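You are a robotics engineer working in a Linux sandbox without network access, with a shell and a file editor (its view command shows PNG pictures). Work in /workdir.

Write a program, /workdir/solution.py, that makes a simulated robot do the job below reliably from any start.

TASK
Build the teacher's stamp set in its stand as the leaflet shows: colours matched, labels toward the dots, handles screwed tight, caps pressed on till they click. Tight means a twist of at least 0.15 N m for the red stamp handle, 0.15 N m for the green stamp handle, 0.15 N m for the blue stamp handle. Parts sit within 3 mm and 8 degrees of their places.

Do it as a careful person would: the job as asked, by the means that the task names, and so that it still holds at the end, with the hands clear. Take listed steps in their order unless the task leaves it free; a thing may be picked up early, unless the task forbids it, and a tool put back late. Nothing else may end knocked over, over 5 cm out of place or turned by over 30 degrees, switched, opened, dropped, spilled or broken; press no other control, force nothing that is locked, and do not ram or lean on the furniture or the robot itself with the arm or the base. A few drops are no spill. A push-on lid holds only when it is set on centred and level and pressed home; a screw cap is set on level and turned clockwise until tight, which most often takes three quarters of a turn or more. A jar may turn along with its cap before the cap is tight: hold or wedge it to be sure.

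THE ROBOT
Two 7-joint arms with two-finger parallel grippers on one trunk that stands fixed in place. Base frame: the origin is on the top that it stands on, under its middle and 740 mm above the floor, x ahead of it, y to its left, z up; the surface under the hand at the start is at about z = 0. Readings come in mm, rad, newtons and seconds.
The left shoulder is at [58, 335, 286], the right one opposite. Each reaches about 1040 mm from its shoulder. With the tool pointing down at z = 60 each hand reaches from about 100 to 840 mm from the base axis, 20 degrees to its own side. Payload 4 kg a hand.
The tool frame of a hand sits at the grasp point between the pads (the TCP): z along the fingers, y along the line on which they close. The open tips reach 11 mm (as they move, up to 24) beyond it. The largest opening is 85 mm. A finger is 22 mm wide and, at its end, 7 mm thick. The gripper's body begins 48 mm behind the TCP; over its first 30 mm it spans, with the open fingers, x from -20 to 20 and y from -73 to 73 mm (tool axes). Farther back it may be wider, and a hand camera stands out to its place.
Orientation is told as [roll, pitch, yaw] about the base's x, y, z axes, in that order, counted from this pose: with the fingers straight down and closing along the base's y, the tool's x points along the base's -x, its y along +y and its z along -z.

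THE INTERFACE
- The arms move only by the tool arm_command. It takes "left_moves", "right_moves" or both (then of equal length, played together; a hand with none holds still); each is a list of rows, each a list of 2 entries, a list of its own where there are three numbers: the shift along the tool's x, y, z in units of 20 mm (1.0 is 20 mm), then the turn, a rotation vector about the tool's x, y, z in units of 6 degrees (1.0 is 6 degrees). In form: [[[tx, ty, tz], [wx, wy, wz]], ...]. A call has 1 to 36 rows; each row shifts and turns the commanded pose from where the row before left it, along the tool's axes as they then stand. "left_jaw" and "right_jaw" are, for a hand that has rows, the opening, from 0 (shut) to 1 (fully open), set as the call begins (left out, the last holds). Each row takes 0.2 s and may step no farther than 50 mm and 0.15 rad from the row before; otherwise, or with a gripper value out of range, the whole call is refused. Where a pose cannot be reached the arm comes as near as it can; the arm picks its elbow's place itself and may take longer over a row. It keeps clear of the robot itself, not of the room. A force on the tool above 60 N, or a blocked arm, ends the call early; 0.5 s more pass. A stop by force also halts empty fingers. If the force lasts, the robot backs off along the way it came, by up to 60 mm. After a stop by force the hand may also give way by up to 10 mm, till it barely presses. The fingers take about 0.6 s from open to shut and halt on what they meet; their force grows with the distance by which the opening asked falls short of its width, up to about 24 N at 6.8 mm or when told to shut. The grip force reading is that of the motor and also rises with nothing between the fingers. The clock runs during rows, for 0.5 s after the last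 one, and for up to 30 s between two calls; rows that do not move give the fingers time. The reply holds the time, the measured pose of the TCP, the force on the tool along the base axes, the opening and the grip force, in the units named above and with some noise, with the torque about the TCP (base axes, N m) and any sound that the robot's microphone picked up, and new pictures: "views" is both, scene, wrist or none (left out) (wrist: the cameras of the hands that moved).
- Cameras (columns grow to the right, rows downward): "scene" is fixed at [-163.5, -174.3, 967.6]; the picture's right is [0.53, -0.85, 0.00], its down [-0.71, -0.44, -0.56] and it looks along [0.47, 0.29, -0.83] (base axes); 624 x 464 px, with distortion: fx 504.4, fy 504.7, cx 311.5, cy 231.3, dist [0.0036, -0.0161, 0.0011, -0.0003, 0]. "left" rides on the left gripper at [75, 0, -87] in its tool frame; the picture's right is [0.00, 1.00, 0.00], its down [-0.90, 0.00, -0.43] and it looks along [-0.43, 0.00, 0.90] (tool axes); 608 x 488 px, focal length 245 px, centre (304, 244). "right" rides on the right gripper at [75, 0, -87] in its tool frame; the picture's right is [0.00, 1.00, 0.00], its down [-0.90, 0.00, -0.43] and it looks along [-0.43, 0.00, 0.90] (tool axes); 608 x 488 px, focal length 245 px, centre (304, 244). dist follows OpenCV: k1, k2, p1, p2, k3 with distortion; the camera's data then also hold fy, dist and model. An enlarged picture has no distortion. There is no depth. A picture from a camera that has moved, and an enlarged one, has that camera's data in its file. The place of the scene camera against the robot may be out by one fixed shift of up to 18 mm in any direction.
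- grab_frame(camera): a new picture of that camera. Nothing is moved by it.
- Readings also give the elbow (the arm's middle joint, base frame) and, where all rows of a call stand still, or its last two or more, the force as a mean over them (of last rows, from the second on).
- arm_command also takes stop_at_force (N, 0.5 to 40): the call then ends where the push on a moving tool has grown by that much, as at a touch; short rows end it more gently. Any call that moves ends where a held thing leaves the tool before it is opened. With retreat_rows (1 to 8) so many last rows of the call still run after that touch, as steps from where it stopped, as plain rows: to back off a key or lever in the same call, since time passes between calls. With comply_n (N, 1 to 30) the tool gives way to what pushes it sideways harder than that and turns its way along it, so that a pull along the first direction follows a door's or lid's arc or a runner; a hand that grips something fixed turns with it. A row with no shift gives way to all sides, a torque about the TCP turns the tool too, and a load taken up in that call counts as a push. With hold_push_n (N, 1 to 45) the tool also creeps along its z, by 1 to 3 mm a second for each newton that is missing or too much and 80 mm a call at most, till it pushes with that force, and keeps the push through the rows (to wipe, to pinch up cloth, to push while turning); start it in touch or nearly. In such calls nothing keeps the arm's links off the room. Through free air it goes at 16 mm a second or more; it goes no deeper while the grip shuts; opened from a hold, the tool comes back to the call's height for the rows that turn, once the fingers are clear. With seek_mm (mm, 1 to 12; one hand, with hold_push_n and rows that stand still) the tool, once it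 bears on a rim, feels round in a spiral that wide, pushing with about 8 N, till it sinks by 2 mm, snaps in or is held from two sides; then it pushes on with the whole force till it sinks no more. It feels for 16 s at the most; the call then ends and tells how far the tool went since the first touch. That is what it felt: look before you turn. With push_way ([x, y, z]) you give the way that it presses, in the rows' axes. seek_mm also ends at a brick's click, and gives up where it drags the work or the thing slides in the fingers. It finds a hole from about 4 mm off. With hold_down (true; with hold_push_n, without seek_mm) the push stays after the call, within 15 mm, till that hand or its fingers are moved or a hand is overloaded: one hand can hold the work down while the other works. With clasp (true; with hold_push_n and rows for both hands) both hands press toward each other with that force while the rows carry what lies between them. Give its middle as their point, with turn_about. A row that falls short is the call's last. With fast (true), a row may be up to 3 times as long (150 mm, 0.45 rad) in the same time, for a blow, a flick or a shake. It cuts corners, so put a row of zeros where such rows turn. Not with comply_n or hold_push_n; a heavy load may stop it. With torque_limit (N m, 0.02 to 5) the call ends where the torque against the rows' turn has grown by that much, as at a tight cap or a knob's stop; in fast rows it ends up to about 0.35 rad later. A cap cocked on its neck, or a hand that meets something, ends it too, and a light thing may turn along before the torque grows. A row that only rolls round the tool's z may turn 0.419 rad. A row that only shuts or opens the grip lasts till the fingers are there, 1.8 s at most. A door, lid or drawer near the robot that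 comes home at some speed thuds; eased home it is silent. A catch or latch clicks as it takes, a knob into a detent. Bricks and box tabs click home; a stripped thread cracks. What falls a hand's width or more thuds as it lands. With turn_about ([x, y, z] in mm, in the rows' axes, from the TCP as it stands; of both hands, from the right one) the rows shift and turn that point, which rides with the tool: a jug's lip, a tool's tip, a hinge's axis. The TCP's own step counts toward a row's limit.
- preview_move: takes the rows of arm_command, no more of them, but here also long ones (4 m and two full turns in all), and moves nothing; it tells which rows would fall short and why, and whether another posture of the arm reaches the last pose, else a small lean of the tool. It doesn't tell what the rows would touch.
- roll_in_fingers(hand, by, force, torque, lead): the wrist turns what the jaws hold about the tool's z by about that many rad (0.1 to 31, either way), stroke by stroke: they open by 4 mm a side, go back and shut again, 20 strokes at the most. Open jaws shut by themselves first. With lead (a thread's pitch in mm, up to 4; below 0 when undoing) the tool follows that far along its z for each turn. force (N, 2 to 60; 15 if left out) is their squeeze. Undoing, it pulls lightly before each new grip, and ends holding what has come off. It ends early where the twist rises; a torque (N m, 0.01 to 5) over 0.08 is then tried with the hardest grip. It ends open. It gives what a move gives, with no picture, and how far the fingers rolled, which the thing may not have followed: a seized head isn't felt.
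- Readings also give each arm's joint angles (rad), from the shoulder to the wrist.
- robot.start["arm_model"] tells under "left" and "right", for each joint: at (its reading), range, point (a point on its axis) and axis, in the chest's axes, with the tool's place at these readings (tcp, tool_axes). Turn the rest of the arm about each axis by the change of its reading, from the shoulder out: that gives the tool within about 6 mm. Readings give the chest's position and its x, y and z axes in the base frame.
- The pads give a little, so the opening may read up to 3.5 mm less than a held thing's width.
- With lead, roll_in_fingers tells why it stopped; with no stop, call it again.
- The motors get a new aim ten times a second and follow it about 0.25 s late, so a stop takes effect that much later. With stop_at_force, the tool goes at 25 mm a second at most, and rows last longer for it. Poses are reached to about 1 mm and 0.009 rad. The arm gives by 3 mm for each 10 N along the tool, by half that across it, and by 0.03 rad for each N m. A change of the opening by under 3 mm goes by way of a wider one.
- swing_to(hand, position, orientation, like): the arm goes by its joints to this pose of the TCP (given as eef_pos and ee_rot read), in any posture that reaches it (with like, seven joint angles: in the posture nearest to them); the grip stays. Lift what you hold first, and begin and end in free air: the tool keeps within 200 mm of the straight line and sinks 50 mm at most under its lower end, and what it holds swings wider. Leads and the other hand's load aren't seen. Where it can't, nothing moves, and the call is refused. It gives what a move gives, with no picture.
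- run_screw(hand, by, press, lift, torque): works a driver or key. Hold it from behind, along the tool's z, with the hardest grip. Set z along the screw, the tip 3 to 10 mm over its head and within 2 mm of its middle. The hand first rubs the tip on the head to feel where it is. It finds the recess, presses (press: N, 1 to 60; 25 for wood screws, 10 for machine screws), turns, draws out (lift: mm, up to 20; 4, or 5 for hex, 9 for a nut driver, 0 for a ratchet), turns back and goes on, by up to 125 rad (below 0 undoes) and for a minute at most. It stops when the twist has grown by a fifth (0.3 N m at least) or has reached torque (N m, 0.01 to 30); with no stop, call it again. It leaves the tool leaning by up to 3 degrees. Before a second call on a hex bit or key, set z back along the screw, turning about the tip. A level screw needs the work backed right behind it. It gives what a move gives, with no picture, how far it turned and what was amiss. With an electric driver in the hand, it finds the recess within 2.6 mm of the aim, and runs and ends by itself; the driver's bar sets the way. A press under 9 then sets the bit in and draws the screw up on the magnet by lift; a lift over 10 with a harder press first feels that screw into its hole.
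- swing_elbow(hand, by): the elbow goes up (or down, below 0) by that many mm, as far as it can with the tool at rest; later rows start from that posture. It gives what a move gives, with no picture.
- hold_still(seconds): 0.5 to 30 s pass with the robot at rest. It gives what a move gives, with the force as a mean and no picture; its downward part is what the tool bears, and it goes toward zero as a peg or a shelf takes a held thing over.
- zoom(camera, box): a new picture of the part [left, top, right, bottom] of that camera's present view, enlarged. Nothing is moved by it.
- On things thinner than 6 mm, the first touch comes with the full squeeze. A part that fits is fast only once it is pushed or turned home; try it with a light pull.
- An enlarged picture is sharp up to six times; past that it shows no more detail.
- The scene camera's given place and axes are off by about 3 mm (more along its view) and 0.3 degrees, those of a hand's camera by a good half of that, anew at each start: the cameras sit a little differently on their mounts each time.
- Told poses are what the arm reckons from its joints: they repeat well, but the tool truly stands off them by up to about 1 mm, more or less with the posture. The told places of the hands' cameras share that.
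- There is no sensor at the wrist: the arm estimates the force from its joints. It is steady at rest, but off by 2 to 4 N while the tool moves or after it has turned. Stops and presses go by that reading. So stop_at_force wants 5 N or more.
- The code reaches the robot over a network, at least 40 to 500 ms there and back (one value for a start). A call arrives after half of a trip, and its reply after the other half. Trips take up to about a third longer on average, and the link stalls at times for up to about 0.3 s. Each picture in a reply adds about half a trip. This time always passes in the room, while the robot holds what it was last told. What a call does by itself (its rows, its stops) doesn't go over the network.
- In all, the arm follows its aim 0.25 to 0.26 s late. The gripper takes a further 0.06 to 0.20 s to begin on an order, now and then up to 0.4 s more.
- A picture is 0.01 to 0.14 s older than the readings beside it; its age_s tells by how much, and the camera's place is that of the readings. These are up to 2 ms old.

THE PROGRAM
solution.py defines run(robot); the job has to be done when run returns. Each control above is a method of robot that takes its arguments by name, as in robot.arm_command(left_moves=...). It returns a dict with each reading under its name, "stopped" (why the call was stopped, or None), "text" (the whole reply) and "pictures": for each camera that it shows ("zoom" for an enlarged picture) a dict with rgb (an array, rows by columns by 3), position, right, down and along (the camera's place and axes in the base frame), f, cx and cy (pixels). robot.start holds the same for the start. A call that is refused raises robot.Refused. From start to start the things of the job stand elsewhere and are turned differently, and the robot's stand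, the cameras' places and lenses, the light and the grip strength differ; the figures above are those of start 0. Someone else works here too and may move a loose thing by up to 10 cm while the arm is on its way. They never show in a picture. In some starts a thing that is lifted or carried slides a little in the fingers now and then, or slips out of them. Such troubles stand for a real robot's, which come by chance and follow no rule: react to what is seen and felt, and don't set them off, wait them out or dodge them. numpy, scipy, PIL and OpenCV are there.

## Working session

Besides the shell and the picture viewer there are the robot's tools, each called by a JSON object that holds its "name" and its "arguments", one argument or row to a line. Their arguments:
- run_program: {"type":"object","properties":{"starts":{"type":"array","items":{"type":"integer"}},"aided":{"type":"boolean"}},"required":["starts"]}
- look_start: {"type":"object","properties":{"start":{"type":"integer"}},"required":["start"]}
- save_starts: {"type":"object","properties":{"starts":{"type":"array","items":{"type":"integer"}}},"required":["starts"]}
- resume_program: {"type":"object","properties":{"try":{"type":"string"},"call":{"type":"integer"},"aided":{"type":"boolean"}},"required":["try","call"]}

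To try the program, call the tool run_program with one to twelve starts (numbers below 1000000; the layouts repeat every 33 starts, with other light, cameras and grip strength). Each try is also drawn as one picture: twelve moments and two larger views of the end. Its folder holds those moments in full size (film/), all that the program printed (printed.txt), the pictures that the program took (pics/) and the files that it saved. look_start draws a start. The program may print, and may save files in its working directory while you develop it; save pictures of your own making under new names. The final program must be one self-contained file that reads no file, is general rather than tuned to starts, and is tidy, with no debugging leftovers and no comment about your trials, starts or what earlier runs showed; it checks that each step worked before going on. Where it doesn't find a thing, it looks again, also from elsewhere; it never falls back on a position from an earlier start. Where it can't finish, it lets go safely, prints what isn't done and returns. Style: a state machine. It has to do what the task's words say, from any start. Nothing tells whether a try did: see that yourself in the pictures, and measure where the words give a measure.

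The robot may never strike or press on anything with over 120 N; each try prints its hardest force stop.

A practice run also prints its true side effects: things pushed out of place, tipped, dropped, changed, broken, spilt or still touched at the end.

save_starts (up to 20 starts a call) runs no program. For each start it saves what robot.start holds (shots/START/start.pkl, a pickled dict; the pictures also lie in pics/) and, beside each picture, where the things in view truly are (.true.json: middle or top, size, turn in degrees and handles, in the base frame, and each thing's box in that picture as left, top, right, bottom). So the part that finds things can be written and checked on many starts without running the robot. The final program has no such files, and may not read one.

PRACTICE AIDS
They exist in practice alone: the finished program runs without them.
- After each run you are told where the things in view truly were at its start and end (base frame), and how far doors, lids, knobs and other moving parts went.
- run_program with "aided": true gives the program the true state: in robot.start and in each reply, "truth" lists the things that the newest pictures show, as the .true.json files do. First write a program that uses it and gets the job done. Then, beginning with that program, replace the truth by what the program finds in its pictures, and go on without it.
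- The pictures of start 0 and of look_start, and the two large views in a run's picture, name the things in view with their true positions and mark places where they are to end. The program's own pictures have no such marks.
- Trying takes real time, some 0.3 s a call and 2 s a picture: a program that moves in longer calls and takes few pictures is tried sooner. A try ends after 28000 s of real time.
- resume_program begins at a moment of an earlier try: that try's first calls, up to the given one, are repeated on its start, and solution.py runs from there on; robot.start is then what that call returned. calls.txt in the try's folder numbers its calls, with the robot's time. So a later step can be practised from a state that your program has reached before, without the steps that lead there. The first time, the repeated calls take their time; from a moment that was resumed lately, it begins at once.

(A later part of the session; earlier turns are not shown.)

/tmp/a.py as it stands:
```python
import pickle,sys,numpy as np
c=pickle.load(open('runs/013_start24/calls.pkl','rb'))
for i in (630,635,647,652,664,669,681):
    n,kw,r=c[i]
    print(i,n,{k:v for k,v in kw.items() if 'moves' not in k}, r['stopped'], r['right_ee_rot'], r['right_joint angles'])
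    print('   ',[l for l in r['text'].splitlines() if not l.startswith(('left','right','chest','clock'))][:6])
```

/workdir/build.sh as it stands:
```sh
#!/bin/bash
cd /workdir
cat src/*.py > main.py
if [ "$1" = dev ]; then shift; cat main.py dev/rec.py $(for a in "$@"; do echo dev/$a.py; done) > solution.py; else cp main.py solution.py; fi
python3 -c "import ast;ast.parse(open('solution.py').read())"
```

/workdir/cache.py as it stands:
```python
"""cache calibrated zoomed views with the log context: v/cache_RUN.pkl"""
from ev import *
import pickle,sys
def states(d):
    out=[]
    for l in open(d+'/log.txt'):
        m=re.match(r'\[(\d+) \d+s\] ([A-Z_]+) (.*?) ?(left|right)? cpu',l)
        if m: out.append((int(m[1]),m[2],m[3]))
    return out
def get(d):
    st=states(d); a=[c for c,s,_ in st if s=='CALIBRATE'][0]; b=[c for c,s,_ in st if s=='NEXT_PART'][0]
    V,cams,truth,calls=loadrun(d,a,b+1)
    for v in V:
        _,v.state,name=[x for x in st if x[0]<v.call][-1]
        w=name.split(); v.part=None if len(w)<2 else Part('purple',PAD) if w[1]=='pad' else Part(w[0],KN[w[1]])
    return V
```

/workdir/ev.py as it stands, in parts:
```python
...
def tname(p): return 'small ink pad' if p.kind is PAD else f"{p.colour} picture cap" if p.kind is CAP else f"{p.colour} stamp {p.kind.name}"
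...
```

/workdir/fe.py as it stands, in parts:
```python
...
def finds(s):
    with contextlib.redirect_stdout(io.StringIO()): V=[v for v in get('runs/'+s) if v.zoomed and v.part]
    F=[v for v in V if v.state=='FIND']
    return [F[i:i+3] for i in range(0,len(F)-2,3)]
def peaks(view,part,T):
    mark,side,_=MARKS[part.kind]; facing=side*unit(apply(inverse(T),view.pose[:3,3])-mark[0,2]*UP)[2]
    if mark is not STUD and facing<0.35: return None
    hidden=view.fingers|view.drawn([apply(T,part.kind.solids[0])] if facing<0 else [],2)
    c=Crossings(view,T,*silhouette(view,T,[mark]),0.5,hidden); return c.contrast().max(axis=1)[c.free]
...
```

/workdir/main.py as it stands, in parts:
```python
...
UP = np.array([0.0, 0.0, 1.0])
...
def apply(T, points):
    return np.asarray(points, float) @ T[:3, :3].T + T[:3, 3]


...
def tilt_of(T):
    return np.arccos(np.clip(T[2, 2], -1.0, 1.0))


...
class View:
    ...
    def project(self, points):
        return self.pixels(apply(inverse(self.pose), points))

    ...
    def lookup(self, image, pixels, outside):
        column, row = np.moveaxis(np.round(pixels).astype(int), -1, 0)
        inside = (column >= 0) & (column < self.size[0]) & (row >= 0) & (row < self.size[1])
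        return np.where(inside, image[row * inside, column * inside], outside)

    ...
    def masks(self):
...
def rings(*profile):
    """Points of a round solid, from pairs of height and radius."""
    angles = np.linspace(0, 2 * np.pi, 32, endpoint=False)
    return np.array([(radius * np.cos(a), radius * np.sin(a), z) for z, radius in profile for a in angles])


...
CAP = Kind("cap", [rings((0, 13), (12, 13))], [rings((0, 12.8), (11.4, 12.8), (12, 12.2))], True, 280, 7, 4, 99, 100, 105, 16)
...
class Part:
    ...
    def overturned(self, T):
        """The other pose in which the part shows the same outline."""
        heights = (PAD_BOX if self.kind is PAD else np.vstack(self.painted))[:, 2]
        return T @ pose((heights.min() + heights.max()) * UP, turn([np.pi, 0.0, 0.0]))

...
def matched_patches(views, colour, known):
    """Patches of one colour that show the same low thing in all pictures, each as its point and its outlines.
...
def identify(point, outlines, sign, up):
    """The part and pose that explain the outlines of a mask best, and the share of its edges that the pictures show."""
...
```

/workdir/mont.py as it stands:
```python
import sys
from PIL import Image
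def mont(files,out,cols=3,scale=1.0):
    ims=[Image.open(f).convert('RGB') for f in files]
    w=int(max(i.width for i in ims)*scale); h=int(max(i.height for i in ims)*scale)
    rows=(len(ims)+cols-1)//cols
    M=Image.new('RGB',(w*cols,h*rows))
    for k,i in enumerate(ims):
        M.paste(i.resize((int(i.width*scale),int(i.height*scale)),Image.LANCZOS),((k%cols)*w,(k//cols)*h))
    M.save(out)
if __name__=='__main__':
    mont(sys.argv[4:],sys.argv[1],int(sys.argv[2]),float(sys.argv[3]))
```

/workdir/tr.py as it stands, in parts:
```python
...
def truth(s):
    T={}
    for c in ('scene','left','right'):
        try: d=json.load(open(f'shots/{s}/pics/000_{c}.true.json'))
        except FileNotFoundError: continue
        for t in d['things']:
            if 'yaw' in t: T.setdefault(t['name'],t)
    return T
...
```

```bash
cd /workdir && cat fe.py && cat dev/log.py && cat dev/rec.py && cat dev/flip.py && cat ed.py && nproc && free -g
```

```text
"""fe.py RUNS: find evaluation; pickles per-find results (v/fe_RUN.pkl)"""
import sys,io,contextlib
from cache import *
def finds(s):
    with contextlib.redirect_stdout(io.StringIO()): V=[v for v in get('runs/'+s) if v.zoomed and v.part]
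    F=[v for v in V if v.state=='FIND']
    return [F[i:i+3] for i in range(0,len(F)-2,3)]
def peaks(view,part,T):
    mark,side,_=MARKS[part.kind]; facing=side*unit(apply(inverse(T),view.pose[:3,3])-mark[0,2]*UP)[2]
    if mark is not STUD and facing<0.35: return None
    hidden=view.fingers|view.drawn([apply(T,part.kind.solids[0])] if facing<0 else [],2)
    c=Crossings(view,T,*silhouette(view,T,[mark]),0.5,hidden); return c.contrast().max(axis=1)[c.free]
if __name__=='__main__':
  R={}; t0=time.time(); n=0
  for s in sys.argv[1:]:
    for vs in finds(s):
        p0=vs[0].part; t=vs[-1].truth.get(tname(p0))
        if not t: continue
        for point,ol in matched_patches(vs,p0.colour,[]):
            if np.mean([o.free for o in ol])<=0.6 or np.linalg.norm(np.array(t['centre'])-point)>24: continue
            n+=1; p,T,q=identify(point,ol,p0.colour,UP); T=settled(vs,p,T,q) if q>.58 else T
            e=[q,*(mid(p,T)-t['centre']),np.degrees(tilt_of(T))-t['tilt']]; R.setdefault(p0.kind.name,[]).append(e)
            mk=[round(np.mean([mark_shown(v,p,P) for v in vs]),2) for P in (T,p.overturned(T))] if p.kind in MARKS else [1,0]
            if p!=p0 or q<.7 or np.abs(e[1:]).max()>4 or mk[0]-mk[1]<.4: print(s,vs[0].call,p0,'as',p,np.round(e,2),t['centre'],t['tilt'],mk,flush=True)
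  for k,r in R.items():
    r=np.array(r); print(k,len(r),'q',np.round(np.percentile(r[:,0],[0,10,50]),2),'sd',np.round(r[:,1:].std(0),1),'max',np.round(np.abs(r[:,1:]).max(0),1))
  print((time.time()-t0)/n)


import traceback
TIME_CAP = 2300


def _f(T):
    return f"({T[0,3]:.1f},{T[1,3]:.1f},{T[2,3]:.1f} y{np.degrees(yaw_of(T)):.1f} t{np.degrees(tilt_of(T)):.1f})"


def _instrument(job, rec):
    g = globals(); out = open('log.txt', 'w', buffering=1); depth = [0]
    def now():
        for n, kw, r in rec.calls[::-1]:
            if 'clock' in r: return r['clock']
    job._now = now
    def L(*a): print(f"[{len(rec.calls)-1} {now():.0f}s]", *a, file=out)
    def true(part):
        name = 'stamp stand' if part is None else 'small ink pad' if part.kind is PAD else f"{part.colour} picture cap" if part.kind is CAP else f"{part.colour} stamp {part.kind.name}"
        for n, kw, r in rec.calls[::-1][:3]:
            for t in r.get('truth') or []:
                if t['name'] == name: return t
    def mid(part, T): return apply(T, [0, 0, 15 if part is None else part.kind.points[:, 2].max() / 2])
    def tr(part, T):
        t = true(part)
        return '' if t is None else f"ERR {np.round(mid(part, T) - t['centre'], 1)} true y{t.get('yaw')} t{t.get('tilt')}"
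    def wrap(owner, name, show, quiet=False):
        f = owner[name] if isinstance(owner, dict) else getattr(owner, name)
        def w(*a, **k):
            depth[0] += quiet
            try: r = f(*a, **k)
            finally: depth[0] -= quiet
            s = None if depth[0] else show(r, *a, **k)
            if s: L('  ', name, s)
            return r
        owner.__setitem__(name, w) if isinstance(owner, dict) else setattr(owner, name, w)
    def moved(v, part, A, B): return f"moved {np.round(v.tool[:3,:3].T @ (mid(part, B) - mid(part, A)), 1)} {np.degrees(gap(A, B)[1]):.1f}d"
    def marks(part, T, outlines): return '' if part.kind not in MARKS else 'marks ' + ' '.join(f"{np.mean([mark_shown(o.view, part, P) for o in outlines]):.2f}" for P in (T, part.overturned(T)))
    wrap(g, 'identify', lambda r, p, o, sign, up: f"{r[0]} {'DARK ' * (sign == 'dark')}{_f(r[1])} q {r[2]:.2f} {tr(r[0], r[1])} {marks(r[0], r[1], o)}", True)
    wrap(g, 'settled', lambda r, v, part, *a: f"{_f(r)} {tr(part, r)}", True)
    wrap(g, 'retrace', lambda r, v, part, T: f"{_f(r[0])} {moved(v, part, T, r[0])} q {r[1]:.2f} {tr(part, r[0])}", True)
    wrap(g, 'trace_held', lambda r, v, part, T: f"{_f(r[0])} {moved(v, part, T, r[0])} q {r[1]:.2f} {tr(part, r[0])}", True)
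    wrap(g, 'trace', lambda r, v, part, T, *a, **k: f"{part} {_f(r[0])} {moved(v[0], part, T, r[0])} q {r[1]:.2f} {tr(part, r[0])}")
    wrap(g, 'fit_stand', lambda r, *a, **k: f"{_f(r[0])} q {r[1]:.2f} {tr(None, r[0])}" + (f" n {len(a[0])} fix {np.round(k['camera'].fix[:3,3],2)} {np.round(np.degrees(turn_vector(k['camera'].fix[:3,:3])),2)}" if k.get('camera') else ''))
    wrap(g, 'label_side', lambda r, *a: f"{r}")
    wrap(World, 'add_station', lambda r, w, views: f"at {np.round(views[0].pose[:3,3])}")
    wrap(World, 'best_hint', lambda r, w, part: r and f"{np.round(r.point)} {np.round(r.areas)} {r.kind and r.kind.name} v{r.visits}")
    wrap(Arm, 'in_reach', lambda r, arm, path: '' if r else f"{arm.side} NO goal {np.round(path[-1][:3,3])} {rec.calls[-1][2]['text'][:260] if rec.calls[-1][0]=='preview_move' else 'refused'}")
    wrap(Planner, 'route', lambda r, p, arm, goal, *a: '' if r else f"{arm.side} NONE to {np.round(goal[:3,3])} lean {np.round(arm.split(goal)[0],2)} twist {arm.split(goal)[1]:.2f}")
    def mv(r, arm, path=(), **k):
        rep = rec.calls[-1][2]
        if r and not any(x in k for x in ('stop_at_force', 'hold_push_n')) and k.get('opening') != 0.0 and 'heard' not in rep['text']: return ''
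        foot = ''
        if job.grip is not None:
            foot = f"foot {np.round(job.held()[:3,3],1)} "
            if job.goal is not None and np.linalg.norm((job.held() - job.goal)[:2, 3]) < 20:
                d = job.held()[:3, 3] - job.goal[:3, 3]; foot = f"togoal {np.round(arm.pose[:3,:3].T @ (d * [1,1,0]), 1)[:2]} h {job.held()[2,3] - job.world.stand[2,3]:.1f} "
        tag = ' '.join(f"{a[:4]}={b}" for a, b in k.items() if a not in ('step', 'still') and b is not None)
        return (f"{arm.side[0]} {'' if r else 'X '}{tag} at {np.round(arm.pose[:3,3],1)} " + (f"off {np.round(arm.pose[:3,3]-path[-1][:3,3],1)} " if len(path) else '') +
                f"w {arm.opening} F {rep[arm.side+'_contact_force']} " + foot + f"{(arm.stopped or '').split('hand): ')[-1][:50]} {[l for l in rep['text'].splitlines() if 'heard' in l] or ''}")
    wrap(Arm, 'move', mv)
    wrap(Arm, 'roll', lambda r, arm, *a, **k: f"{r} {arm.stopped} strokes {rec.calls[-1][2].get('strokes')} at {np.round(arm.pose[:3,3],1)}")
    def js(arm): return f"j {np.round(arm.joints,2)} elbow {np.round(arm.elbow)} want {np.round(arm.elbow_of(arm.pose))} {arm.stopped}"
    wrap(Arm, 'raise_elbow', lambda r, arm: f"{arm.side[0]} {rec.calls[-1][0]} {rec.calls[-1][1].get('by', 0):.0f} {js(arm)}")
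    wrap(Arm, 'unwind', lambda r, arm: f"{arm.side[0]} {rec.calls[-1][0]} {js(arm)}")
    wrap(Planner, 'spots', lambda r, *a: f"{len(r)} " + ' '.join(_f(P) for P in r[:2]))
    gg = Grasping.grasps
    def grasps(s, P, active, whim, coarse=False):
        for c, g_ in gg(s, P, active, whim, coarse):
            if not coarse: L('   grasp', f"{c:.1f} {g_.arm.side} az {np.degrees(g_.azimuth):.0f} pitch {np.degrees(g_.pitch):.0f} w {g_.width:.0f} slack {g_.slack}")
            yield c, g_
    Grasping.grasps = grasps
    return L


def run(robot):
    rec = Rec(robot); job = Job(rec); L = _instrument(job, rec)
    state = job.survey
    try:
        while state:
            L(state.__name__.upper(), job.part or '', job.arm.side if job.arm else '', f"cpu {time.process_time():.0f} real {time.time()-rec.t0:.0f}")
            state = HOOK(job, state) or state
            state = state()
            if job._now() > TIME_CAP and state and job.grip is None: state = job.finish; globals()['TIME_CAP'] = 1e9
        L('END', f"real {time.time()-rec.t0:.0f}")
    except Exception:
        L(traceback.format_exc()); print('CRASH', traceback.format_exc()[-300:])
    rec.dump()


def HOOK(job, state):
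    return None


import pickle, sys, time


class Rec:
    """dev: records every call and reply"""
    def __init__(s, robot):
        s.r = robot; s.start = robot.start; s.Refused = robot.Refused; s.calls = []; s.t0 = time.time()
        s.calls.append(('start', {}, s.slim(robot.start)))
    def slim(s, rep):
        d = dict(rep); d['pictures'] = {k: {a: b for a, b in v.items() if a != 'rgb'} for k, v in rep.get('pictures', {}).items()}
        return d
    def __getattr__(s, name):
        f = getattr(s.r, name)
        def g(**kw):
            t = time.time(); rep = f(**kw)
            d = s.slim(rep); d['real'] = time.time() - t
            s.calls.append((name, kw, d)); return rep
        return g
    def dump(s):
        pickle.dump(s.calls, open('calls.pkl', 'wb'))


STEPS[:] = [Part("blue", MOUNT), Part("green", CAP), Part("purple", PAD), Part("red", DIE), Part("red", MOUNT)]
TIME_CAP = 1500
_S = {}


def HOOK(job, state):
    p = job.part
    if p is None:
        return None
    s = _S.setdefault(p, dict(lie=True, bel=-UP, last=None, n=0))
    last, s['last'] = s['last'], state.__name__
    if last == 'set_down' and s['lie']:
        s['bel'] = job.up
        job.up = -job.up
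        if s['bel'][2] > 0.9:
            s['lie'] = False; job.up = UP
    if state.__name__ == 'find':
        s['n'] += 1
    if state.__name__ in ('pick', 'read_label') and s['lie']:
        job.lying = max((job.lying, p.overturned(job.lying)), key=lambda P: P[:3, 2] @ s['bel'])
        return job.pick
    if state.__name__ == 'carry' or (state.__name__ == 'find' and s['n'] > 10):
        if job.grip is not None:
            job.set_down()
        STEPS.remove(p)
        return job.next_part if STEPS else job.finish
class F:
    def __init__(s,p): s.p='/workdir/src/'+p if '/' not in p else p; s.s=open(s.p).read()
    def __enter__(s): return s
    def __exit__(s,t,*a):
        if t is None: open(s.p,'w').write(s.s)
    def rep(s,a,b):
        assert s.s.count(a)==1,(s.s.count(a),a); s.s=s.s.replace(a,b)
    def between(s,a,b,new):
        i=s.s.index(a); j=s.s.index(b,i+1); s.s=s.s[:i]+new+s.s[j:]
2
               total        used        free      shared  buff/cache   available
Mem:               3           0           3           0           0           3
Swap:              0           0           0
```

```bash
cd /workdir && cat snap.py st.py lg.sh pm.py cache.py && ls runs | head -80
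```

```text
"""snap.py run call -> v/snap_<run>_<call>.pkl with plain data of the job's state; load(path) rebuilds a Job with the current main.py"""
import sys,pickle,numpy as np
def save(d,calls):
    import replay,importlib.util
    spec=importlib.util.spec_from_file_location('old',d+'/solution.py'); m=importlib.util.module_from_spec(spec); sys.modules['old']=m; spec.loader.exec_module(m)
    fake=replay.Fake(d,10**9); job=m.Job(fake); state=job.survey; calls=sorted(calls)
    while state and calls:
        if fake.i>=calls[0] and state.__name__ not in ('next_part',):
            w=job.world; nm=lambda p:(p.colour,p.kind.name)
            data=dict(d=d,i=fake.i,state=state.__name__,part=nm(job.part),lying=job.lying,clutter=job.clutter,grip=job.grip,goal=job.goal,arm=job.arm.side,
              world=dict(stand=w.stand,edges=w.edges,seen=w.seen,table=w.table,inland=w.inland),placed=[nm(p) for p in w.placed],
              hints=[(h.colour,h.point,h.areas,h.kind and h.kind.name,h.visits) for h in w.hints],rests={a.side:T for a,T in job.planner.rests.items()},
              arms={a.side:dict(pose=a.pose,aim=a.aim,opening=a.opening,joints=a.joints,elbow=a.elbow,fix=a.camera.fix,tables=a.camera.tables) for a in job.arms})
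            f=f"v/snap_{d.split('/')[-1]}_{calls.pop(0)}.pkl"; pickle.dump(data,open(f,'wb')); print(f,state.__name__,job.part,flush=True)
            continue
        state=state()
def load(f):
    import main as m,replay
    s=pickle.load(open(f,'rb')); job=m.Job(replay.Fake(s['d'],0)); K={k.name:k for k in (m.DIE,m.MOUNT,m.HANDLE,m.CAP,m.PAD)}; P=lambda t:m.Part(t[0],K[t[1]])
    job.world.__dict__.update(s['world']); job.world.leaflet=m.Leaflet(job.world.edges[job.world.edges[:,2]>40]); job.world.placed=[P(t) for t in s['placed']]
    job.world.hints=[m.Hint(c,p,a,K.get(k),v) for c,p,a,k,v in s['hints']]
    for a in job.arms:
        d=dict(s['arms'][a.side]); a.camera.fix=d.pop('fix'); a.camera.tables=d.pop('tables'); a.__dict__.update(d); job.planner.rests[a]=s['rests'][a.side]
        if a.side==s['arm']: job.arm=a
    job.part=P(s['part']); job.lying,job.clutter,job.grip,job.goal=s['lying'],s['clutter'],s['grip'],s['goal']
    return job
if __name__=='__main__': save(sys.argv[1],[int(a) for a in sys.argv[2:]])
import sys,re
# compact state sequence per part
for d in sys.argv[1:]:
    print('==',d); last=None; out=''
    for l in open(d+'/log.txt'):
        m=re.match(r'\[(\d+) (\d+)s\] ([A-Z_]+) (.*?) ?(right|left)? ?cpu',l)
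        if m:
            c,t,s,part,arm=m.groups()
            if s in('NEXT_PART',): continue
            if part!=last: out+=f'\n {part} @{c}: '; last=part
            out+={'FIND':'f','PICK':'P','CHECK_GRIP':'g','CARRY':'c','SET_IN':'I','SET_DOWN':'D','READ_LABEL':'l','RELEASE':'r','VERIFY':'v','SCREW':'S','PRESS':'K'}.get(s,'<'+s+'>')
        elif ' X ' in l and 'stop=' not in l and 'hold=' not in l: out+='!'
        elif 'in_reach' in l: out+='?'
        elif 'NONE' in l: out+='-'
        elif 'raise_elbow' in l: out+='^'
        elif 'unwind' in l: out+='U'
        elif 'seek=' in l: out+='~'
    print(out)
#!/bin/bash
awk -v a=$2 -v b=$3 '{n=substr($1,2)+0} n>=a&&n<=b' /workdir/runs/$1/log.txt | sed 's/ cpu [0-9]* real [0-9]*//; s/the force on the tool changed by as much as was as/TOUCH/' | cut -c1-${4:-190}
"""pm.py RUN out cols scale CALL... : montage of the pictures taken at some calls"""
import pickle,glob,os,sys
from mont import mont
def picmap(d):
    calls=pickle.load(open(d+'/calls.pkl','rb'))
    files=sorted((f for f in glob.glob(d+'/pics/*.png') if not os.path.basename(f).startswith('000')),key=lambda f:int(os.path.basename(f).split('_')[0]))
    k=0;m={}
    for i,(n,kw,r) in enumerate(calls[1:],1):
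        for key in r['pictures']: m[i]=files[k]; k+=1
    return m
if __name__=='__main__':
    m=picmap(sys.argv[1]); mont([m[int(c)] for c in sys.argv[5:]],sys.argv[2],int(sys.argv[3]),float(sys.argv[4]))
"""cache calibrated zoomed views with the log context: v/cache_RUN.pkl"""
from ev import *
import pickle,sys
def states(d):
    out=[]
    for l in open(d+'/log.txt'):
        m=re.match(r'\[(\d+) \d+s\] ([A-Z_]+) (.*?) ?(left|right)? cpu',l)
        if m: out.append((int(m[1]),m[2],m[3]))
    return out
def get(d):
    st=states(d); a=[c for c,s,_ in st if s=='CALIBRATE'][0]; b=[c for c,s,_ in st if s=='NEXT_PART'][0]
    V,cams,truth,calls=loadrun(d,a,b+1)
    for v in V:
        _,v.state,name=[x for x in st if x[0]<v.call][-1]
        w=name.split(); v.part=None if len(w)<2 else Part('purple',PAD) if w[1]=='pad' else Part(w[0],KN[w[1]])
    return V
003_start5
004_start5
005_start5
006_start5
007_start5
008_start5
009_start0
009_start1
009_start20
009_start30
009_start5
009_start9
010_start0
010_start4
011_start0
011_start1
011_start20
011_start4
011_start5
011_start9
012_start1
012_start14
012_start20
012_start26
013_start13
013_start16
013_start2
013_start22
013_start24
013_start26
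013_start3
013_start30
013_start31
013_start5
013_start6
013_start9
014_start10
014_start11
014_start7
014_start8
```

```bash
cd /workdir && ./build.sh dev log && cat > v/capmark.py <<'EOF'
import sys; sys.path.insert(0,'/workdir')
from fe import *
for s in sys.argv[1:]:
    for vs in finds(s):
        p0=vs[0].part
        if p0.kind is not CAP: continue
        t=vs[-1].truth.get(tname(p0))
        if not t: continue
        for point,ol in matched_patches(vs,p0.colour,[]):
            if np.mean([o.free for o in ol])<=0.6 or np.linalg.norm(np.array(t['centre'])-point)>24: continue
            p,T,q=identify(point,ol,p0.colour,UP)
            if p!=p0: print(s,vs[0].call,'as',p); continue
            out=[]
            for P in (T,p.overturned(T)):
                pk=[peaks(v,p,P) for v in vs]; pk=[x for x in pk if x is not None]
                white=[]
                for v in vs:
                    px=v.project(apply(P,np.vstack([rings((12.3,r)) for r in (6.5,8,9.5)])))
                    white.append(1-v.lookup(v.masks['faint '+p.colour],px,False).mean())
                out.append((np.round(np.percentile(np.concatenate(pk),[10,50,90]),2) if pk else None, round(np.mean(white),2)))
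            print(s,vs[0].call,p0,'tilt',round(np.degrees(tilt_of(T))),'true',t['tilt'],'q',round(q,2),out,flush=True)
EOF
(python3 v/capmark.py 014_start7 014_start8 013_start26 013_start30 > v/a.txt 2>&1 &) ; python3 v/capmark.py 014_start10 014_start11 013_start2 013_start24 013_start9; sleep 20; cat v/a.txt
```

```text
014_start10 238 green cap tilt 0 true 0 q 0.96 [(array([0.4 , 0.45, 0.49]), np.float64(1.0)), (None, np.float64(0.72))]
014_start10 267 green cap tilt 86 true 90 q 0.74 [(None, np.float64(0.22)), (None, np.float64(0.61))]
014_start10 299 green cap tilt 1 true 180 q 0.89 [(array([0.1 , 0.18, 0.27]), np.float64(0.0)), (None, np.float64(0.0))]
014_start11 245 green cap tilt 2 true 0 q 0.94 [(array([0.48, 0.54, 0.58]), np.float64(0.99)), (None, np.float64(0.83))]
014_start11 275 green cap tilt 0 true 180 q 0.81 [(array([0.09, 0.19, 0.28]), np.float64(0.03)), (None, np.float64(0.01))]
013_start2 617 blue cap tilt 2 true 0 q 0.96 [(array([0.44, 0.48, 0.52]), np.float64(0.95)), (None, np.float64(0.72))]
013_start2 649 green cap tilt 1 true 0 q 0.97 [(array([0.58, 0.64, 0.71]), np.float64(0.98)), (None, np.float64(0.78))]
013_start2 682 red cap tilt 1 true 0 q 0.97 [(array([0.46, 0.51, 0.53]), np.float64(0.94)), (None, np.float64(0.61))]
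013_start2 709 red cap tilt 1 true 0 q 0.98 [(array([0.47, 0.51, 0.57]), np.float64(0.95)), (None, np.float64(0.79))]
013_start24 514 blue cap tilt 2 true 0 q 0.94 [(array([0.46, 0.51, 0.55]), np.float64(0.95)), (None, np.float64(0.71))]
013_start24 547 green cap tilt 0 true 0 q 0.97 [(array([0.42, 0.47, 0.51]), np.float64(1.0)), (None, np.float64(0.86))]
013_start24 578 red cap tilt 1 true 0 q 0.98 [(array([0.37, 0.41, 0.45]), np.float64(0.97)), (None, np.float64(0.75))]
013_start9 425 blue cap tilt 3 true 0 q 0.91 [(array([0.38, 0.43, 0.47]), np.float64(0.98)), (None, np.float64(0.72))]
013_start9 455 green cap tilt 1 true 0 q 0.98 [(array([0.42, 0.51, 0.54]), np.float64(1.0)), (None, np.float64(0.84))]
013_start9 487 red cap tilt 7 true 0 q 0.89 [(array([0.4 , 0.43, 0.45]), np.float64(0.95)), (None, np.float64(0.81))]
014_start7 255 green cap tilt 1 true 0 q 0.88 [(array([0.45, 0.5 , 0.54]), np.float64(1.0)), (None, np.float64(0.85))]
014_start7 284 green cap tilt 90 true 90 q 0.97 [(None, np.float64(0.62)), (None, np.float64(0.05))]
014_start7 311 green cap tilt 1 true 180 q 0.88 [(array([0.15, 0.18, 0.29]), np.float64(0.66)), (None, np.float64(0.35))]
014_start7 327 green cap tilt 1 true 180 q 0.75 [(array([0.06, 0.17, 0.26]), np.float64(0.02)), (None, np.float64(0.02))]
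014_start8 235 green cap tilt 0 true 0 q 0.98 [(array([0.36, 0.41, 0.44]), np.float64(1.0)), (None, np.float64(0.87))]
014_start8 262 green cap tilt 89 true 90 q 0.93 [(None, np.float64(0.67)), (None, np.float64(0.0))]
014_start8 290 green cap tilt 1 true 180 q 0.83 [(array([0.08, 0.14, 0.21]), np.float64(0.0)), (None, np.float64(0.0))]
013_start26 552 blue cap tilt 1 true 0 q 0.97 [(array([0.48, 0.53, 0.58]), np.float64(0.95)), (None, np.float64(0.68))]
013_start26 592 green cap tilt 2 true 0 q 0.93 [(array([0.49, 0.54, 0.57]), np.float64(0.99)), (None, np.float64(0.82))]
013_start26 623 red cap tilt 25 true 24 q 0.99 [(array([0.47, 0.5 , 0.54]), np.float64(0.96)), (None, np.float64(0.43))]
013_start26 644 red cap tilt 25 true 25 q 0.94 [(array([0.4 , 0.46, 0.51]), np.float64(0.98)), (None, np.float64(0.28))]
013_start30 688 blue cap tilt 0 true 0 q 0.96 [(array([0.5 , 0.59, 0.65]), np.float64(0.95)), (None, np.float64(0.65))]
013_start30 719 green cap tilt 26 true 27 q 0.92 [(array([0.5 , 0.55, 0.6 ]), np.float64(1.0)), (None, np.float64(0.56))]
013_start30 760 green cap tilt 90 true 90 q 0.95 [(None, np.float64(0.36)), (None, np.float64(0.07))]
013_start30 785 green cap tilt 90 true 90 q 0.94 [(None, np.float64(0.21)), (None, np.float64(0.63))]
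013_start30 810 green cap tilt 1 true 0 q 0.97 [(array([0.55, 0.63, 0.7 ]), np.float64(1.0)), (None, np.float64(0.85))]
013_start30 841 red cap tilt 0 true 0 q 0.98 [(array([0.54, 0.6 , 0.65]), np.float64(0.94)), (None, np.float64(0.41))]
013_start30 866 red cap tilt 1 true 0 q 0.97 [(array([0.47, 0.59, 0.64]), np.float64(0.94)), (None, np.float64(0.76))]
```

```bash
cd /workdir && python3 st.py runs/014_start11 runs/014_start10 && grep -n "READ_LABEL" runs/014_start11/log.txt | tail -12 && tail -30 runs/014_start11/log.txt | cut -c1-220
```

```text
== runs/014_start11

  @0: <SURVEY>^^<CALIBRATE>^
 blue mount @86: flgDfP^^^gDf^PgD^fPgD^^f^^lPgc
 green cap @242: fPgD^^^fPgc
 ink pad @297: f^PgD^fPgDfPgDf^^fffffff
 red die @447: f^P^^gDfPU^gD^fP^gD!ffffffff
 red mount @593: flflflflflflflflflflf<REPORT>
== runs/014_start10

  @0: <SURVEY>^<CALIBRATE>^
 blue mount @84: fl^gD^fP^gD^^fPgDfP^^^^gDf^lPgc
 green cap @235: fPgD^^fPgD^^^fPgc
 ink pad @321: fPgDffffffffff
 red die @420: fP^^gDfUP^^gD^fP^gD^!???-???-???-???-???-???-???-???-^^^^^^f^^^^^P^gD^^^^^f^f^^P^^^^gD^^^^f^^^^P^^gc^
 red mount @678: f^lgD^fPgDfPgD^^^^f^^PgDfP^^gD^^^f^l^Pgc<REPORT>
24:[95 163s] READ_LABEL blue mount left cpu 27 real 194
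98:[221 417s] READ_LABEL blue mount right cpu 79 real 529
309:[602 1126s] READ_LABEL red mount left cpu 249 real 1429
314:[609 1141s] READ_LABEL red mount left cpu 260 real 1451
319:[616 1160s] READ_LABEL red mount left cpu 273 real 1479
324:[623 1178s] READ_LABEL red mount left cpu 285 real 1504
329:[630 1194s] READ_LABEL red mount left cpu 295 real 1527
334:[637 1210s] READ_LABEL red mount left cpu 305 real 1551
339:[644 1225s] READ_LABEL red mount left cpu 316 real 1573
344:[651 1242s] READ_LABEL red mount left cpu 326 real 1595
349:[658 1256s] READ_LABEL red mount left cpu 337 real 1618
354:[665 1273s] READ_LABEL red mount left cpu 349 real 1640
[630 1194s]    settled (778.6,236.9,1.4 y89.3 t0.0) ERR [0.6 0.9 0.9] true y-91.0 t0
[630 1194s] READ_LABEL red mount left cpu 295 real 1527
[630 1194s] FIND red mount left cpu 295 real 1527
[630 1194s]    best_hint [779. 237.  12.] [1563. 1949.  679.  839. 2112.] mount v0
[637 1210s]    identify red mount (780.3,238.4,3.3 y90.0 t9.9) q 0.77 ERR [1.1 1.4 2.6] true y-91.0 t0 marks 0.00 -0.91
[637 1210s]    settled (778.4,236.8,1.9 y89.3 t0.0) ERR [0.4 0.8 1.4] true y-91.0 t0
[637 1210s] READ_LABEL red mount left cpu 305 real 1551
[637 1210s] FIND red mount left cpu 305 real 1551
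[637 1210s]    best_hint [779. 237.  13.] [1563. 1949.  679.  839. 2112.] mount v0
[644 1225s]    identify red mount (780.5,238.3,2.7 y89.6 t8.6) q 0.74 ERR [1.4 1.4 2.1] true y-91.0 t0 marks 0.00 -0.88
[644 1225s]    settled (778.7,236.8,1.9 y89.3 t0.0) ERR [0.7 0.8 1.4] true y-91.0 t0
[644 1225s] READ_LABEL red mount left cpu 316 real 1573
[644 1225s] FIND red mount left cpu 316 real 1573
[644 1225s]    best_hint [779. 237.  12.] [1563. 1949.  679.  839. 2112.] mount v0
[651 1242s]    identify red mount (780.3,238.5,3.6 y89.8 t9.4) q 0.75 ERR [1.1 1.4 3. ] true y-91.0 t0 marks 0.00 -0.87
[651 1242s]    settled (778.5,236.8,2.2 y89.3 t0.0) ERR [0.5 0.8 1.7] true y-91.0 t0
[651 1242s] READ_LABEL red mount left cpu 326 real 1595
[651 1242s] FIND red mount left cpu 326 real 1596
[651 1242s]    best_hint [779. 237.  13.] [1563. 1949.  679.  839. 2112.] mount v0
[658 1256s]    identify red mount (780.5,238.4,3.1 y89.8 t9.4) q 0.75 ERR [1.2 1.5 2.4] true y-91.0 t0 marks 0.00 -0.91
[658 1256s]    settled (778.6,236.9,1.8 y89.3 t0.0) ERR [0.6 0.9 1.3] true y-91.0 t0
[658 1256s] READ_LABEL red mount left cpu 337 real 1618
[658 1256s] FIND red mount left cpu 337 real 1619
[658 1256s]    best_hint [779. 237.  12.] [1563. 1949.  679.  839. 2112.] mount v0
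[665 1273s]    identify red mount (780.2,237.4,3.0 y89.4 t7.0) q 0.82 ERR [1.1 1.  2.4] true y-91.0 t0 marks 0.00 -0.99
[665 1273s]    settled (778.6,236.8,2.2 y89.3 t0.0) ERR [0.6 0.8 1.7] true y-91.0 t0
[665 1273s] READ_LABEL red mount left cpu 349 real 1640
[665 1273s] FIND red mount left cpu 349 real 1641
[667 1283s] REPORT red mount left cpu 349 real 1647
[667 1283s] END real 1647
```

```bash
cd /workdir && ./lg.sh 014_start10 500 560 260 | head -60; ls runs/014_start11/ runs/014_start11/film | head -40
```

```text
[500 759s]    raise_elbow l swing_elbow 18 j [ 1.59  0.65  0.09  1.93 -1.36 -0.36  1.22] elbow [ 61.  75. 621.] want [ 72.  76. 621.] 
[501 763s]    move l X  at [ 317.2 -269.5  123.9] off [-84.6   6.9   4.9] w 29.9 F [-1.4, -1.2, -0.9] foot [ 327.1 -274.7  109.7]  
[502 763s]    in_reach left NO goal [ 321. -228.   66.] left hand would fall short: row 2, 3, 4, 5, 6, 7, 8, 9, 10 (row 2: joint 7 at its end (1 is at the shoulder); short by 8.0 mm and 0.14 rad; another posture of the arm reaches the last pose)
[503 763s]    in_reach left NO goal [ 321. -228.   66.] left hand would fall short: row 2, 3, 4, 5, 6, 7, 8, 9, 10 (row 2: joint 7 at its end (1 is at the shoulder); short by 29.0 mm and 0.052 rad; another posture of the arm reaches the last pose)
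[504 763s]    in_reach left NO goal [ 321. -228.   66.] left hand would fall short: row 4, 5, 6, 7, 8, 9, 10 (row 4: joint 7 at its end (1 is at the shoulder); short by 24.0 mm and 0.14 rad; another posture of the arm reaches the last pose)
[504 763s]    route left NONE to [ 354. -228.  119.] lean [-0.   -0.82  0.  ] twist -1.69
[505 763s]    in_reach left NO goal [ 369. -300.   66.] left hand would fall short: row 4, 5, 6, 7, 8, 9, 10, 11 (row 4: joint 7 at its end (1 is at the shoulder); short by 20.0 mm and 0.14 rad; no clear posture reaches the last pose from here; it does with th
[506 763s]    in_reach left NO goal [ 369. -300.   66.] left hand would fall short: row 2, 3, 4, 5, 6, 7, 8, 9, 10, 11 (row 2: joint 7 at its end (1 is at the shoulder); short by 34.0 mm and 0.035 rad; no clear posture reaches the last pose from here; it does 
[507 763s]    in_reach left NO goal [ 369. -300.   66.] left hand would fall short: row 2, 3, 4, 5, 6, 7, 8, 9, 10, 11, 12, 13, 14, 15 (row 2: joint 7 at its end (1 is at the shoulder); short by 31.0 mm and 0.017 rad; no clear posture reaches the last pose fro
[507 763s]    route left NONE to [ 402. -300.  119.] lean [-0.   -0.82  0.  ] twist -1.75
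[508 763s]    in_reach left NO goal [ 345. -228.   66.] left hand would fall short: row 2, 3, 4, 5, 6, 7, 8, 9, 10 (row 2: joint 7 at its end (1 is at the shoulder); short by 10.0 mm and 0.14 rad; another posture of the arm reaches the last pose)
[509 763s]    in_reach left NO goal [ 345. -228.   66.] left hand would fall short: row 4, 5, 6, 7, 8, 9, 10, 11 (row 4: joint 7 at its end (1 is at the shoulder); short by 19.0 mm and 0.087 rad; another posture of the arm reaches the last pose)
[510 763s]    in_reach left NO goal [ 345. -228.   66.] left hand would fall short: row 2, 3, 4, 5, 6, 7, 8, 9, 10, 11 (row 2: joint 7 at its end (1 is at the shoulder); short by 31.0 mm and 0.035 rad; another posture of the arm reaches the last pose)
[510 763s]    route left NONE to [ 378. -228.  119.] lean [-0.   -0.82  0.  ] twist -1.73
[511 763s]    in_reach left NO goal [ 225. -204.   66.] left hand would fall short: row 2, 3, 4, 5, 6, 7, 8, 9, 10 (row 2: joint 7 at its end (1 is at the shoulder); short by 12.0 mm and 0.14 rad; another posture of the arm reaches the last pose)
[512 763s]    in_reach left NO goal [ 225. -204.   66.] left hand would fall short: row 5, 6, 7, 8, 9, 10, 11 (row 5: joint 7 at its end (1 is at the shoulder); short by 24.0 mm and 0.209 rad; another posture of the arm reaches the last pose)
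[513 763s]    in_reach left NO goal [ 225. -204.   66.] left hand would fall short: row 2, 3, 4, 5, 6, 7, 8, 9, 10, 11 (row 2: joint 7 at its end (1 is at the shoulder); short by 23.0 mm and 0.017 rad; another posture of the arm reaches the last pose)
[513 763s]    route left NONE to [ 258. -204.  119.] lean [-0.   -0.82  0.  ] twist -1.52
[514 763s]    in_reach left NO goal [ 393. -276.   66.] left hand would fall short: row 2, 3, 4, 5, 6, 7, 8, 9, 10 (row 2: joint 7 at its end (1 is at the shoulder); short by 16.0 mm and 0.14 rad; another posture of the arm reaches the last pose)
[515 763s]    in_reach left NO goal [ 393. -276.   66.] left hand would fall short: row 4, 5, 6, 7, 8, 9, 10, 11, 12 (row 4: joint 7 at its end (1 is at the shoulder); short by 16.0 mm and 0.07 rad; another posture of the arm reaches the last pose)
[516 763s]    in_reach left NO goal [ 393. -276.   66.] left hand would fall short: row 2, 3, 4, 5, 6, 7, 8, 9, 10, 11, 12 (row 2: joint 7 at its end (1 is at the shoulder); short by 28.0 mm and 0.035 rad; another posture of the arm reaches the last pose)
[516 763s]    route left NONE to [ 426. -276.  119.] lean [-0.   -0.82  0.  ] twist -1.80
[517 763s]    in_reach left NO goal [ 297. -228.   66.] left hand would fall short: row 2, 3, 4, 5, 6, 7, 8, 9, 10 (row 2: joint 7 at its end (1 is at the shoulder); short by 6.0 mm and 0.14 rad; no clear posture reaches the last pose from here; it does with t
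[518 763s]    in_reach left NO goal [ 297. -228.   66.] left hand would fall short: row 2, 3, 4, 5, 6, 7, 8, 9, 10 (row 2: joint 7 at its end (1 is at the shoulder); short by 29.0 mm and 0.052 rad; no clear posture reaches the last pose from here; it does with
[519 763s]    in_reach left NO goal [ 297. -228.   66.] left hand would fall short: row 2, 3, 4, 5, 6, 7, 8, 9, 10, 11, 12 (row 2: joint 7 at its end (1 is at the shoulder); short by 47.0 mm and 0.035 rad; no clear posture reaches the last pose from here; it d
[519 763s]    route left NONE to [ 330. -228.  119.] lean [-0.   -0.82  0.  ] twist -1.65
[520 763s]    in_reach left NO goal [ 249. -204.   66.] left hand would fall short: row 2, 3, 4, 5, 6, 7, 8, 9, 10 (row 2: joint 7 at its end (1 is at the shoulder); short by 10.0 mm and 0.14 rad; another posture of the arm reaches the last pose)
[521 763s]    in_reach left NO goal [ 249. -204.   66.] left hand would fall short: row 2, 3, 4, 5, 6, 7, 8, 9, 10 (row 2: joint 7 at its end (1 is at the shoulder); short by 29.0 mm and 0.052 rad; another posture of the arm reaches the last pose)
[522 763s]    in_reach left NO goal [ 249. -204.   66.] left hand would fall short: row 4, 5, 6, 7, 8, 9, 10, 11 (row 4: joint 7 at its end (1 is at the shoulder); short by 4.0 mm and 0.017 rad; another posture of the arm reaches the last pose)
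[522 763s]    route left NONE to [ 282. -204.  119.] lean [-0.   -0.82  0.  ] twist -1.56
[523 763s]    in_reach left NO goal [ 201. -204.   66.] left hand would fall short: row 5, 6, 7, 8, 9, 10, 11, 12 (row 5: joint 7 at its end (1 is at the shoulder); short by 17.0 mm and 0.105 rad; another posture of the arm reaches the last pose)
[524 763s]    in_reach left NO goal [ 201. -204.   66.] left hand would fall short: row 2, 3, 4, 5, 6, 7, 8, 9, 10, 11, 12 (row 2: joint 7 at its end (1 is at the shoulder); short by 12.0 mm and 0.017 rad; another posture of the arm reaches the last pose)
[525 763s]    in_reach left NO goal [ 201. -204.   66.] left hand would fall short: row 2, 3, 4, 5, 6, 7, 8, 9, 10, 11, 12, 13, 14, 15 (row 2: joint 7 at its end (1 is at the shoulder); short by 23.0 mm and 0.017 rad; another posture of the arm reaches the las
[525 763s]    route left NONE to [ 234. -204.  119.] lean [-0.   -0.82  0.  ] twist -1.47
[528 767s]    raise_elbow l swing_elbow 48 j [ 1.14  0.85 -0.5   1.57 -1.74 -0.98  3.04] elbow [198.  47. 565.] want [101.  36. 584.] 
[530 774s]    raise_elbow l swing_elbow 45 j [ 0.6   0.71 -0.6   1.67 -2.86 -0.6   2.55] elbow [287. 181. 608.] want [195. 128. 629.] 
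[532 778s]    raise_elbow l swing_elbow 126 j [ 0.43  1.13 -0.93  1.21 -3.02 -1.05  1.78] elbow [408. 180. 468.] want [290.  82. 536.] 
[534 781s]    raise_elbow l swing_elbow 85 j [ 0.48  1.22 -0.94  1.06 -3.05 -1.14  1.68] elbow [413. 157. 435.] want [304.  65. 503.] 
[536 783s]    raise_elbow l swing_elbow 79 j [ 0.54  1.3  -1.    0.91 -3.   -1.23  1.59] elbow [412. 131. 404.] want [309.  47. 473.] 
[538 785s]    raise_elbow l swing_elbow 78 j [ 0.58  1.31 -0.96  0.84 -3.05 -1.25  1.61] elbow [404. 116. 401.] want [309.  41. 463.] 
[539 785s]    trace_held (288.0,-295.7,106.8 y30.0 t90.2) moved [0.  0.1 0.2] 0.3d q 0.87 ERR [-0.8  0.   0.8] true y-143.0 t88
[541 790s]    move l stop=7.0 at [ 299.2 -288.2   40. ] off [ 0.1  0.2 -1.3] w 29.9 F [-1.3, -1.2, 2.0] foot [ 288.7 -294.8   26.7]  
[542 791s]    move l X stop=7.0 at [ 299.3 -288.7   35.9] off [ 0.3 -0.1 10.6] w 29.9 F [-0.1, -0.3, 0.2] foot [ 288.8 -295.3   22.6] TOUCH 
[545 794s] FIND red die left
[545 794s]    best_hint [ 280. -300.   23.] [] die v0
[548 800s]    raise_elbow l swing_elbow 125 j [ 0.47  1.31 -0.95  0.95 -3.03 -1.22  1.66] elbow [425. 155. 401.] want [328.  62. 468.] 
[550 802s]    raise_elbow l swing_elbow 110 j [ 0.37  1.16 -0.94  1.23 -2.99 -1.09  1.7 ] elbow [421. 197. 457.] want [305.  89. 529.] 
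[552 805s]    raise_elbow l swing_elbow 99 j [ 0.43  0.95 -0.8   1.44 -3.03 -0.98  1.88] elbow [371. 196. 536.] want [257. 108. 584.] 
[554 810s]    raise_elbow l swing_elbow 57 j [ 1.09  0.76 -0.39  1.26 -2.86 -1.17  2.33] elbow [200.  77. 591.] want [138.  62. 601.] 
[556 812s]    raise_elbow l swing_elbow 18 j [ 1.14  0.82 -0.35  1.13 -2.88 -1.24  2.37] elbow [192.  54. 575.] want [138.  42. 583.] 
runs/014_start11/:
calls.pkl
calls.txt
film
film.png
log.txt
pics
printed.txt
solution.py

runs/014_start11/film:
00_0s.png
01_43s.png
02_99s.png
03_143s.png
04_204s.png
05_288s.png
06_453s.png
07_622s.png
08_769s.png
09_905s.png
10_1115s.png
11_1283s.png
```

```bash
cd /workdir && ls shots/11 shots/11/pics; cat tr.py; python3 -c "
from tr import *
t=truth(11)
for k,v in (t.items() if isinstance(t,dict) else [(x['name'],x) for x in t]): print(k,v.get('centre'),v.get('yaw'),v.get('tilt'),v.get('size'))
"
```

```text
shots/11:
pics
start.pkl

shots/11/pics:
000_left.json
000_left.png
000_left.true.json
000_right.json
000_right.png
000_right.true.json
000_scene.json
000_scene.png
000_scene.true.json
import json,glob,pickle
def truth(s):
    T={}
    for c in ('scene','left','right'):
        try: d=json.load(open(f'shots/{s}/pics/000_{c}.true.json'))
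        except FileNotFoundError: continue
        for t in d['things']:
            if 'yaw' in t: T.setdefault(t['name'],t)
    return T
def start(s): return pickle.load(open(f'shots/{s}/start.pkl','rb'))
stamp stand [415.0, 30.0, 15.0] 0.0 0 [160.0, 170.0, 30.0]
red stamp die [582.0, 84.0, 21.0] -167.0 0 [44.0, 30.0, 41.0]
red stamp mount [778.0, 236.0, 10.0] -91.0 0 [52.0, 38.0, 19.0]
green stamp die [678.0, 30.0, 25.0] -162.0 0 [44.0, 30.0, 41.0]
green stamp mount [736.0, -211.0, 10.0] 90.0 0 [52.0, 38.0, 19.0]
blue stamp die [557.0, 11.0, 21.0] -170.0 0 [44.0, 30.0, 41.0]
blue stamp mount [709.0, 104.0, 14.0] -8.0 0 [52.0, 38.0, 19.0]
small ink pad [282.0, -37.0, 19.0] 112.0 0 [48.0, 48.0, 22.0]
red stamp handle [396.0, -119.0, 26.0] -93.0 0 [29.0, 29.0, 52.0]
red picture cap [323.0, -172.0, 6.0] -7.0 0 [26.0, 26.0, 12.0]
green stamp handle [269.0, 164.0, 26.0] -96.0 0 [29.0, 29.0, 52.0]
green picture cap [210.0, -64.0, 6.0] -149.0 0 [26.0, 26.0, 12.0]
blue stamp handle [156.0, 319.0, 26.0] 75.0 0 [29.0, 29.0, 52.0]
blue picture cap [153.0, 97.0, 14.0] 107.0 0 [26.0, 26.0, 12.0]
stamp set leaflet [440.0, 290.0, 133.0] 0.0 0 [420.0, 193.0, 265.0]
handle board [200.0, 50.0, 10.0] 0.0 0 [200.0, 190.0, 20.0]
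```

```bash
cd /workdir && sed -i 's/^        state=state()$/        state=(m.HOOK(job,state) or state)()/' snap.py && (timeout 560 python3 snap.py runs/014_start11 602 > v/snap11.txt 2>&1 &) ; python3 pm.py runs/014_start11 v/m.png 3 0.7 $(grep -E "^(59[4-9]|60[0-2])" runs/014_start11/calls.txt | grep -E "zoom|grab" | awk '{print $1+0}') ; grep -E "^(59[4-9]|60[0-2])" runs/014_start11/calls.txt | cut -c1-100
```

```text
594 1115.5 s preview_move
595 1118.5 s arm_command
596 1118.8 s preview_move
597 1122.5 s arm_command
598 1122.8 s zoom
599 1124.3 s arm_command
600 1124.7 s zoom
601 1126.3 s arm_command
602 1126.6 s zoom
```

```bash
cd /workdir && python3 mont.py v/m2.png 2 1.0 shots/11/pics/000_scene.png runs/014_start11/film/11_1283s.png
```

```text
(no output)
```

View /workdir/v/m.png

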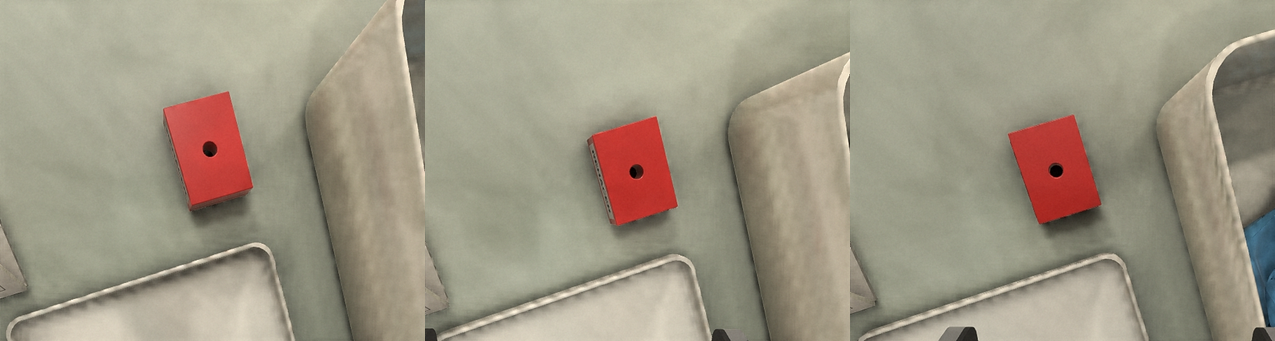

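View /workdir/v/m2.png

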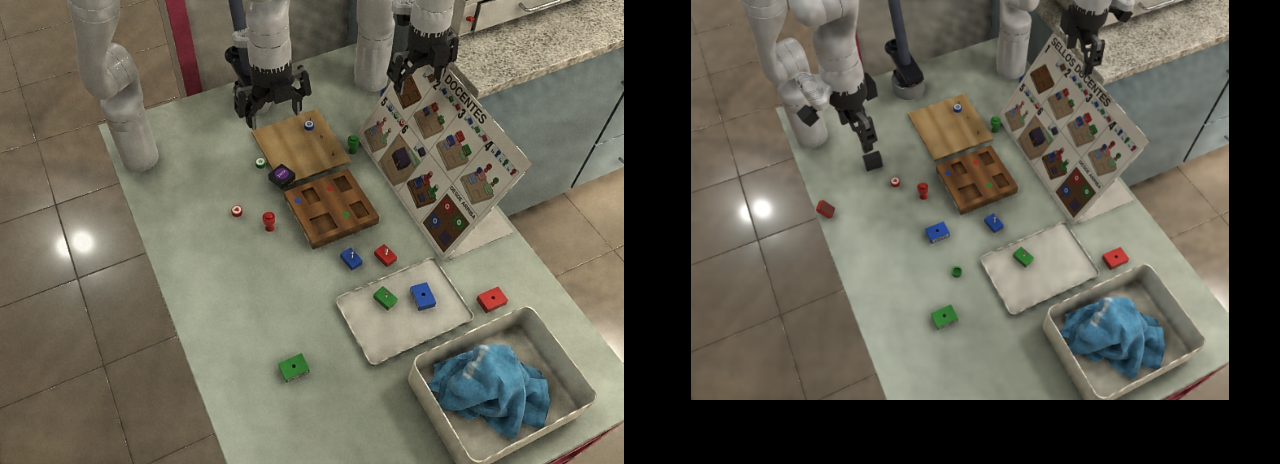

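```bash
cd /workdir && sleep 200; cat v/snap11.txt
```

```text
v/snap_014_start11_602.pkl read_label red mount
```

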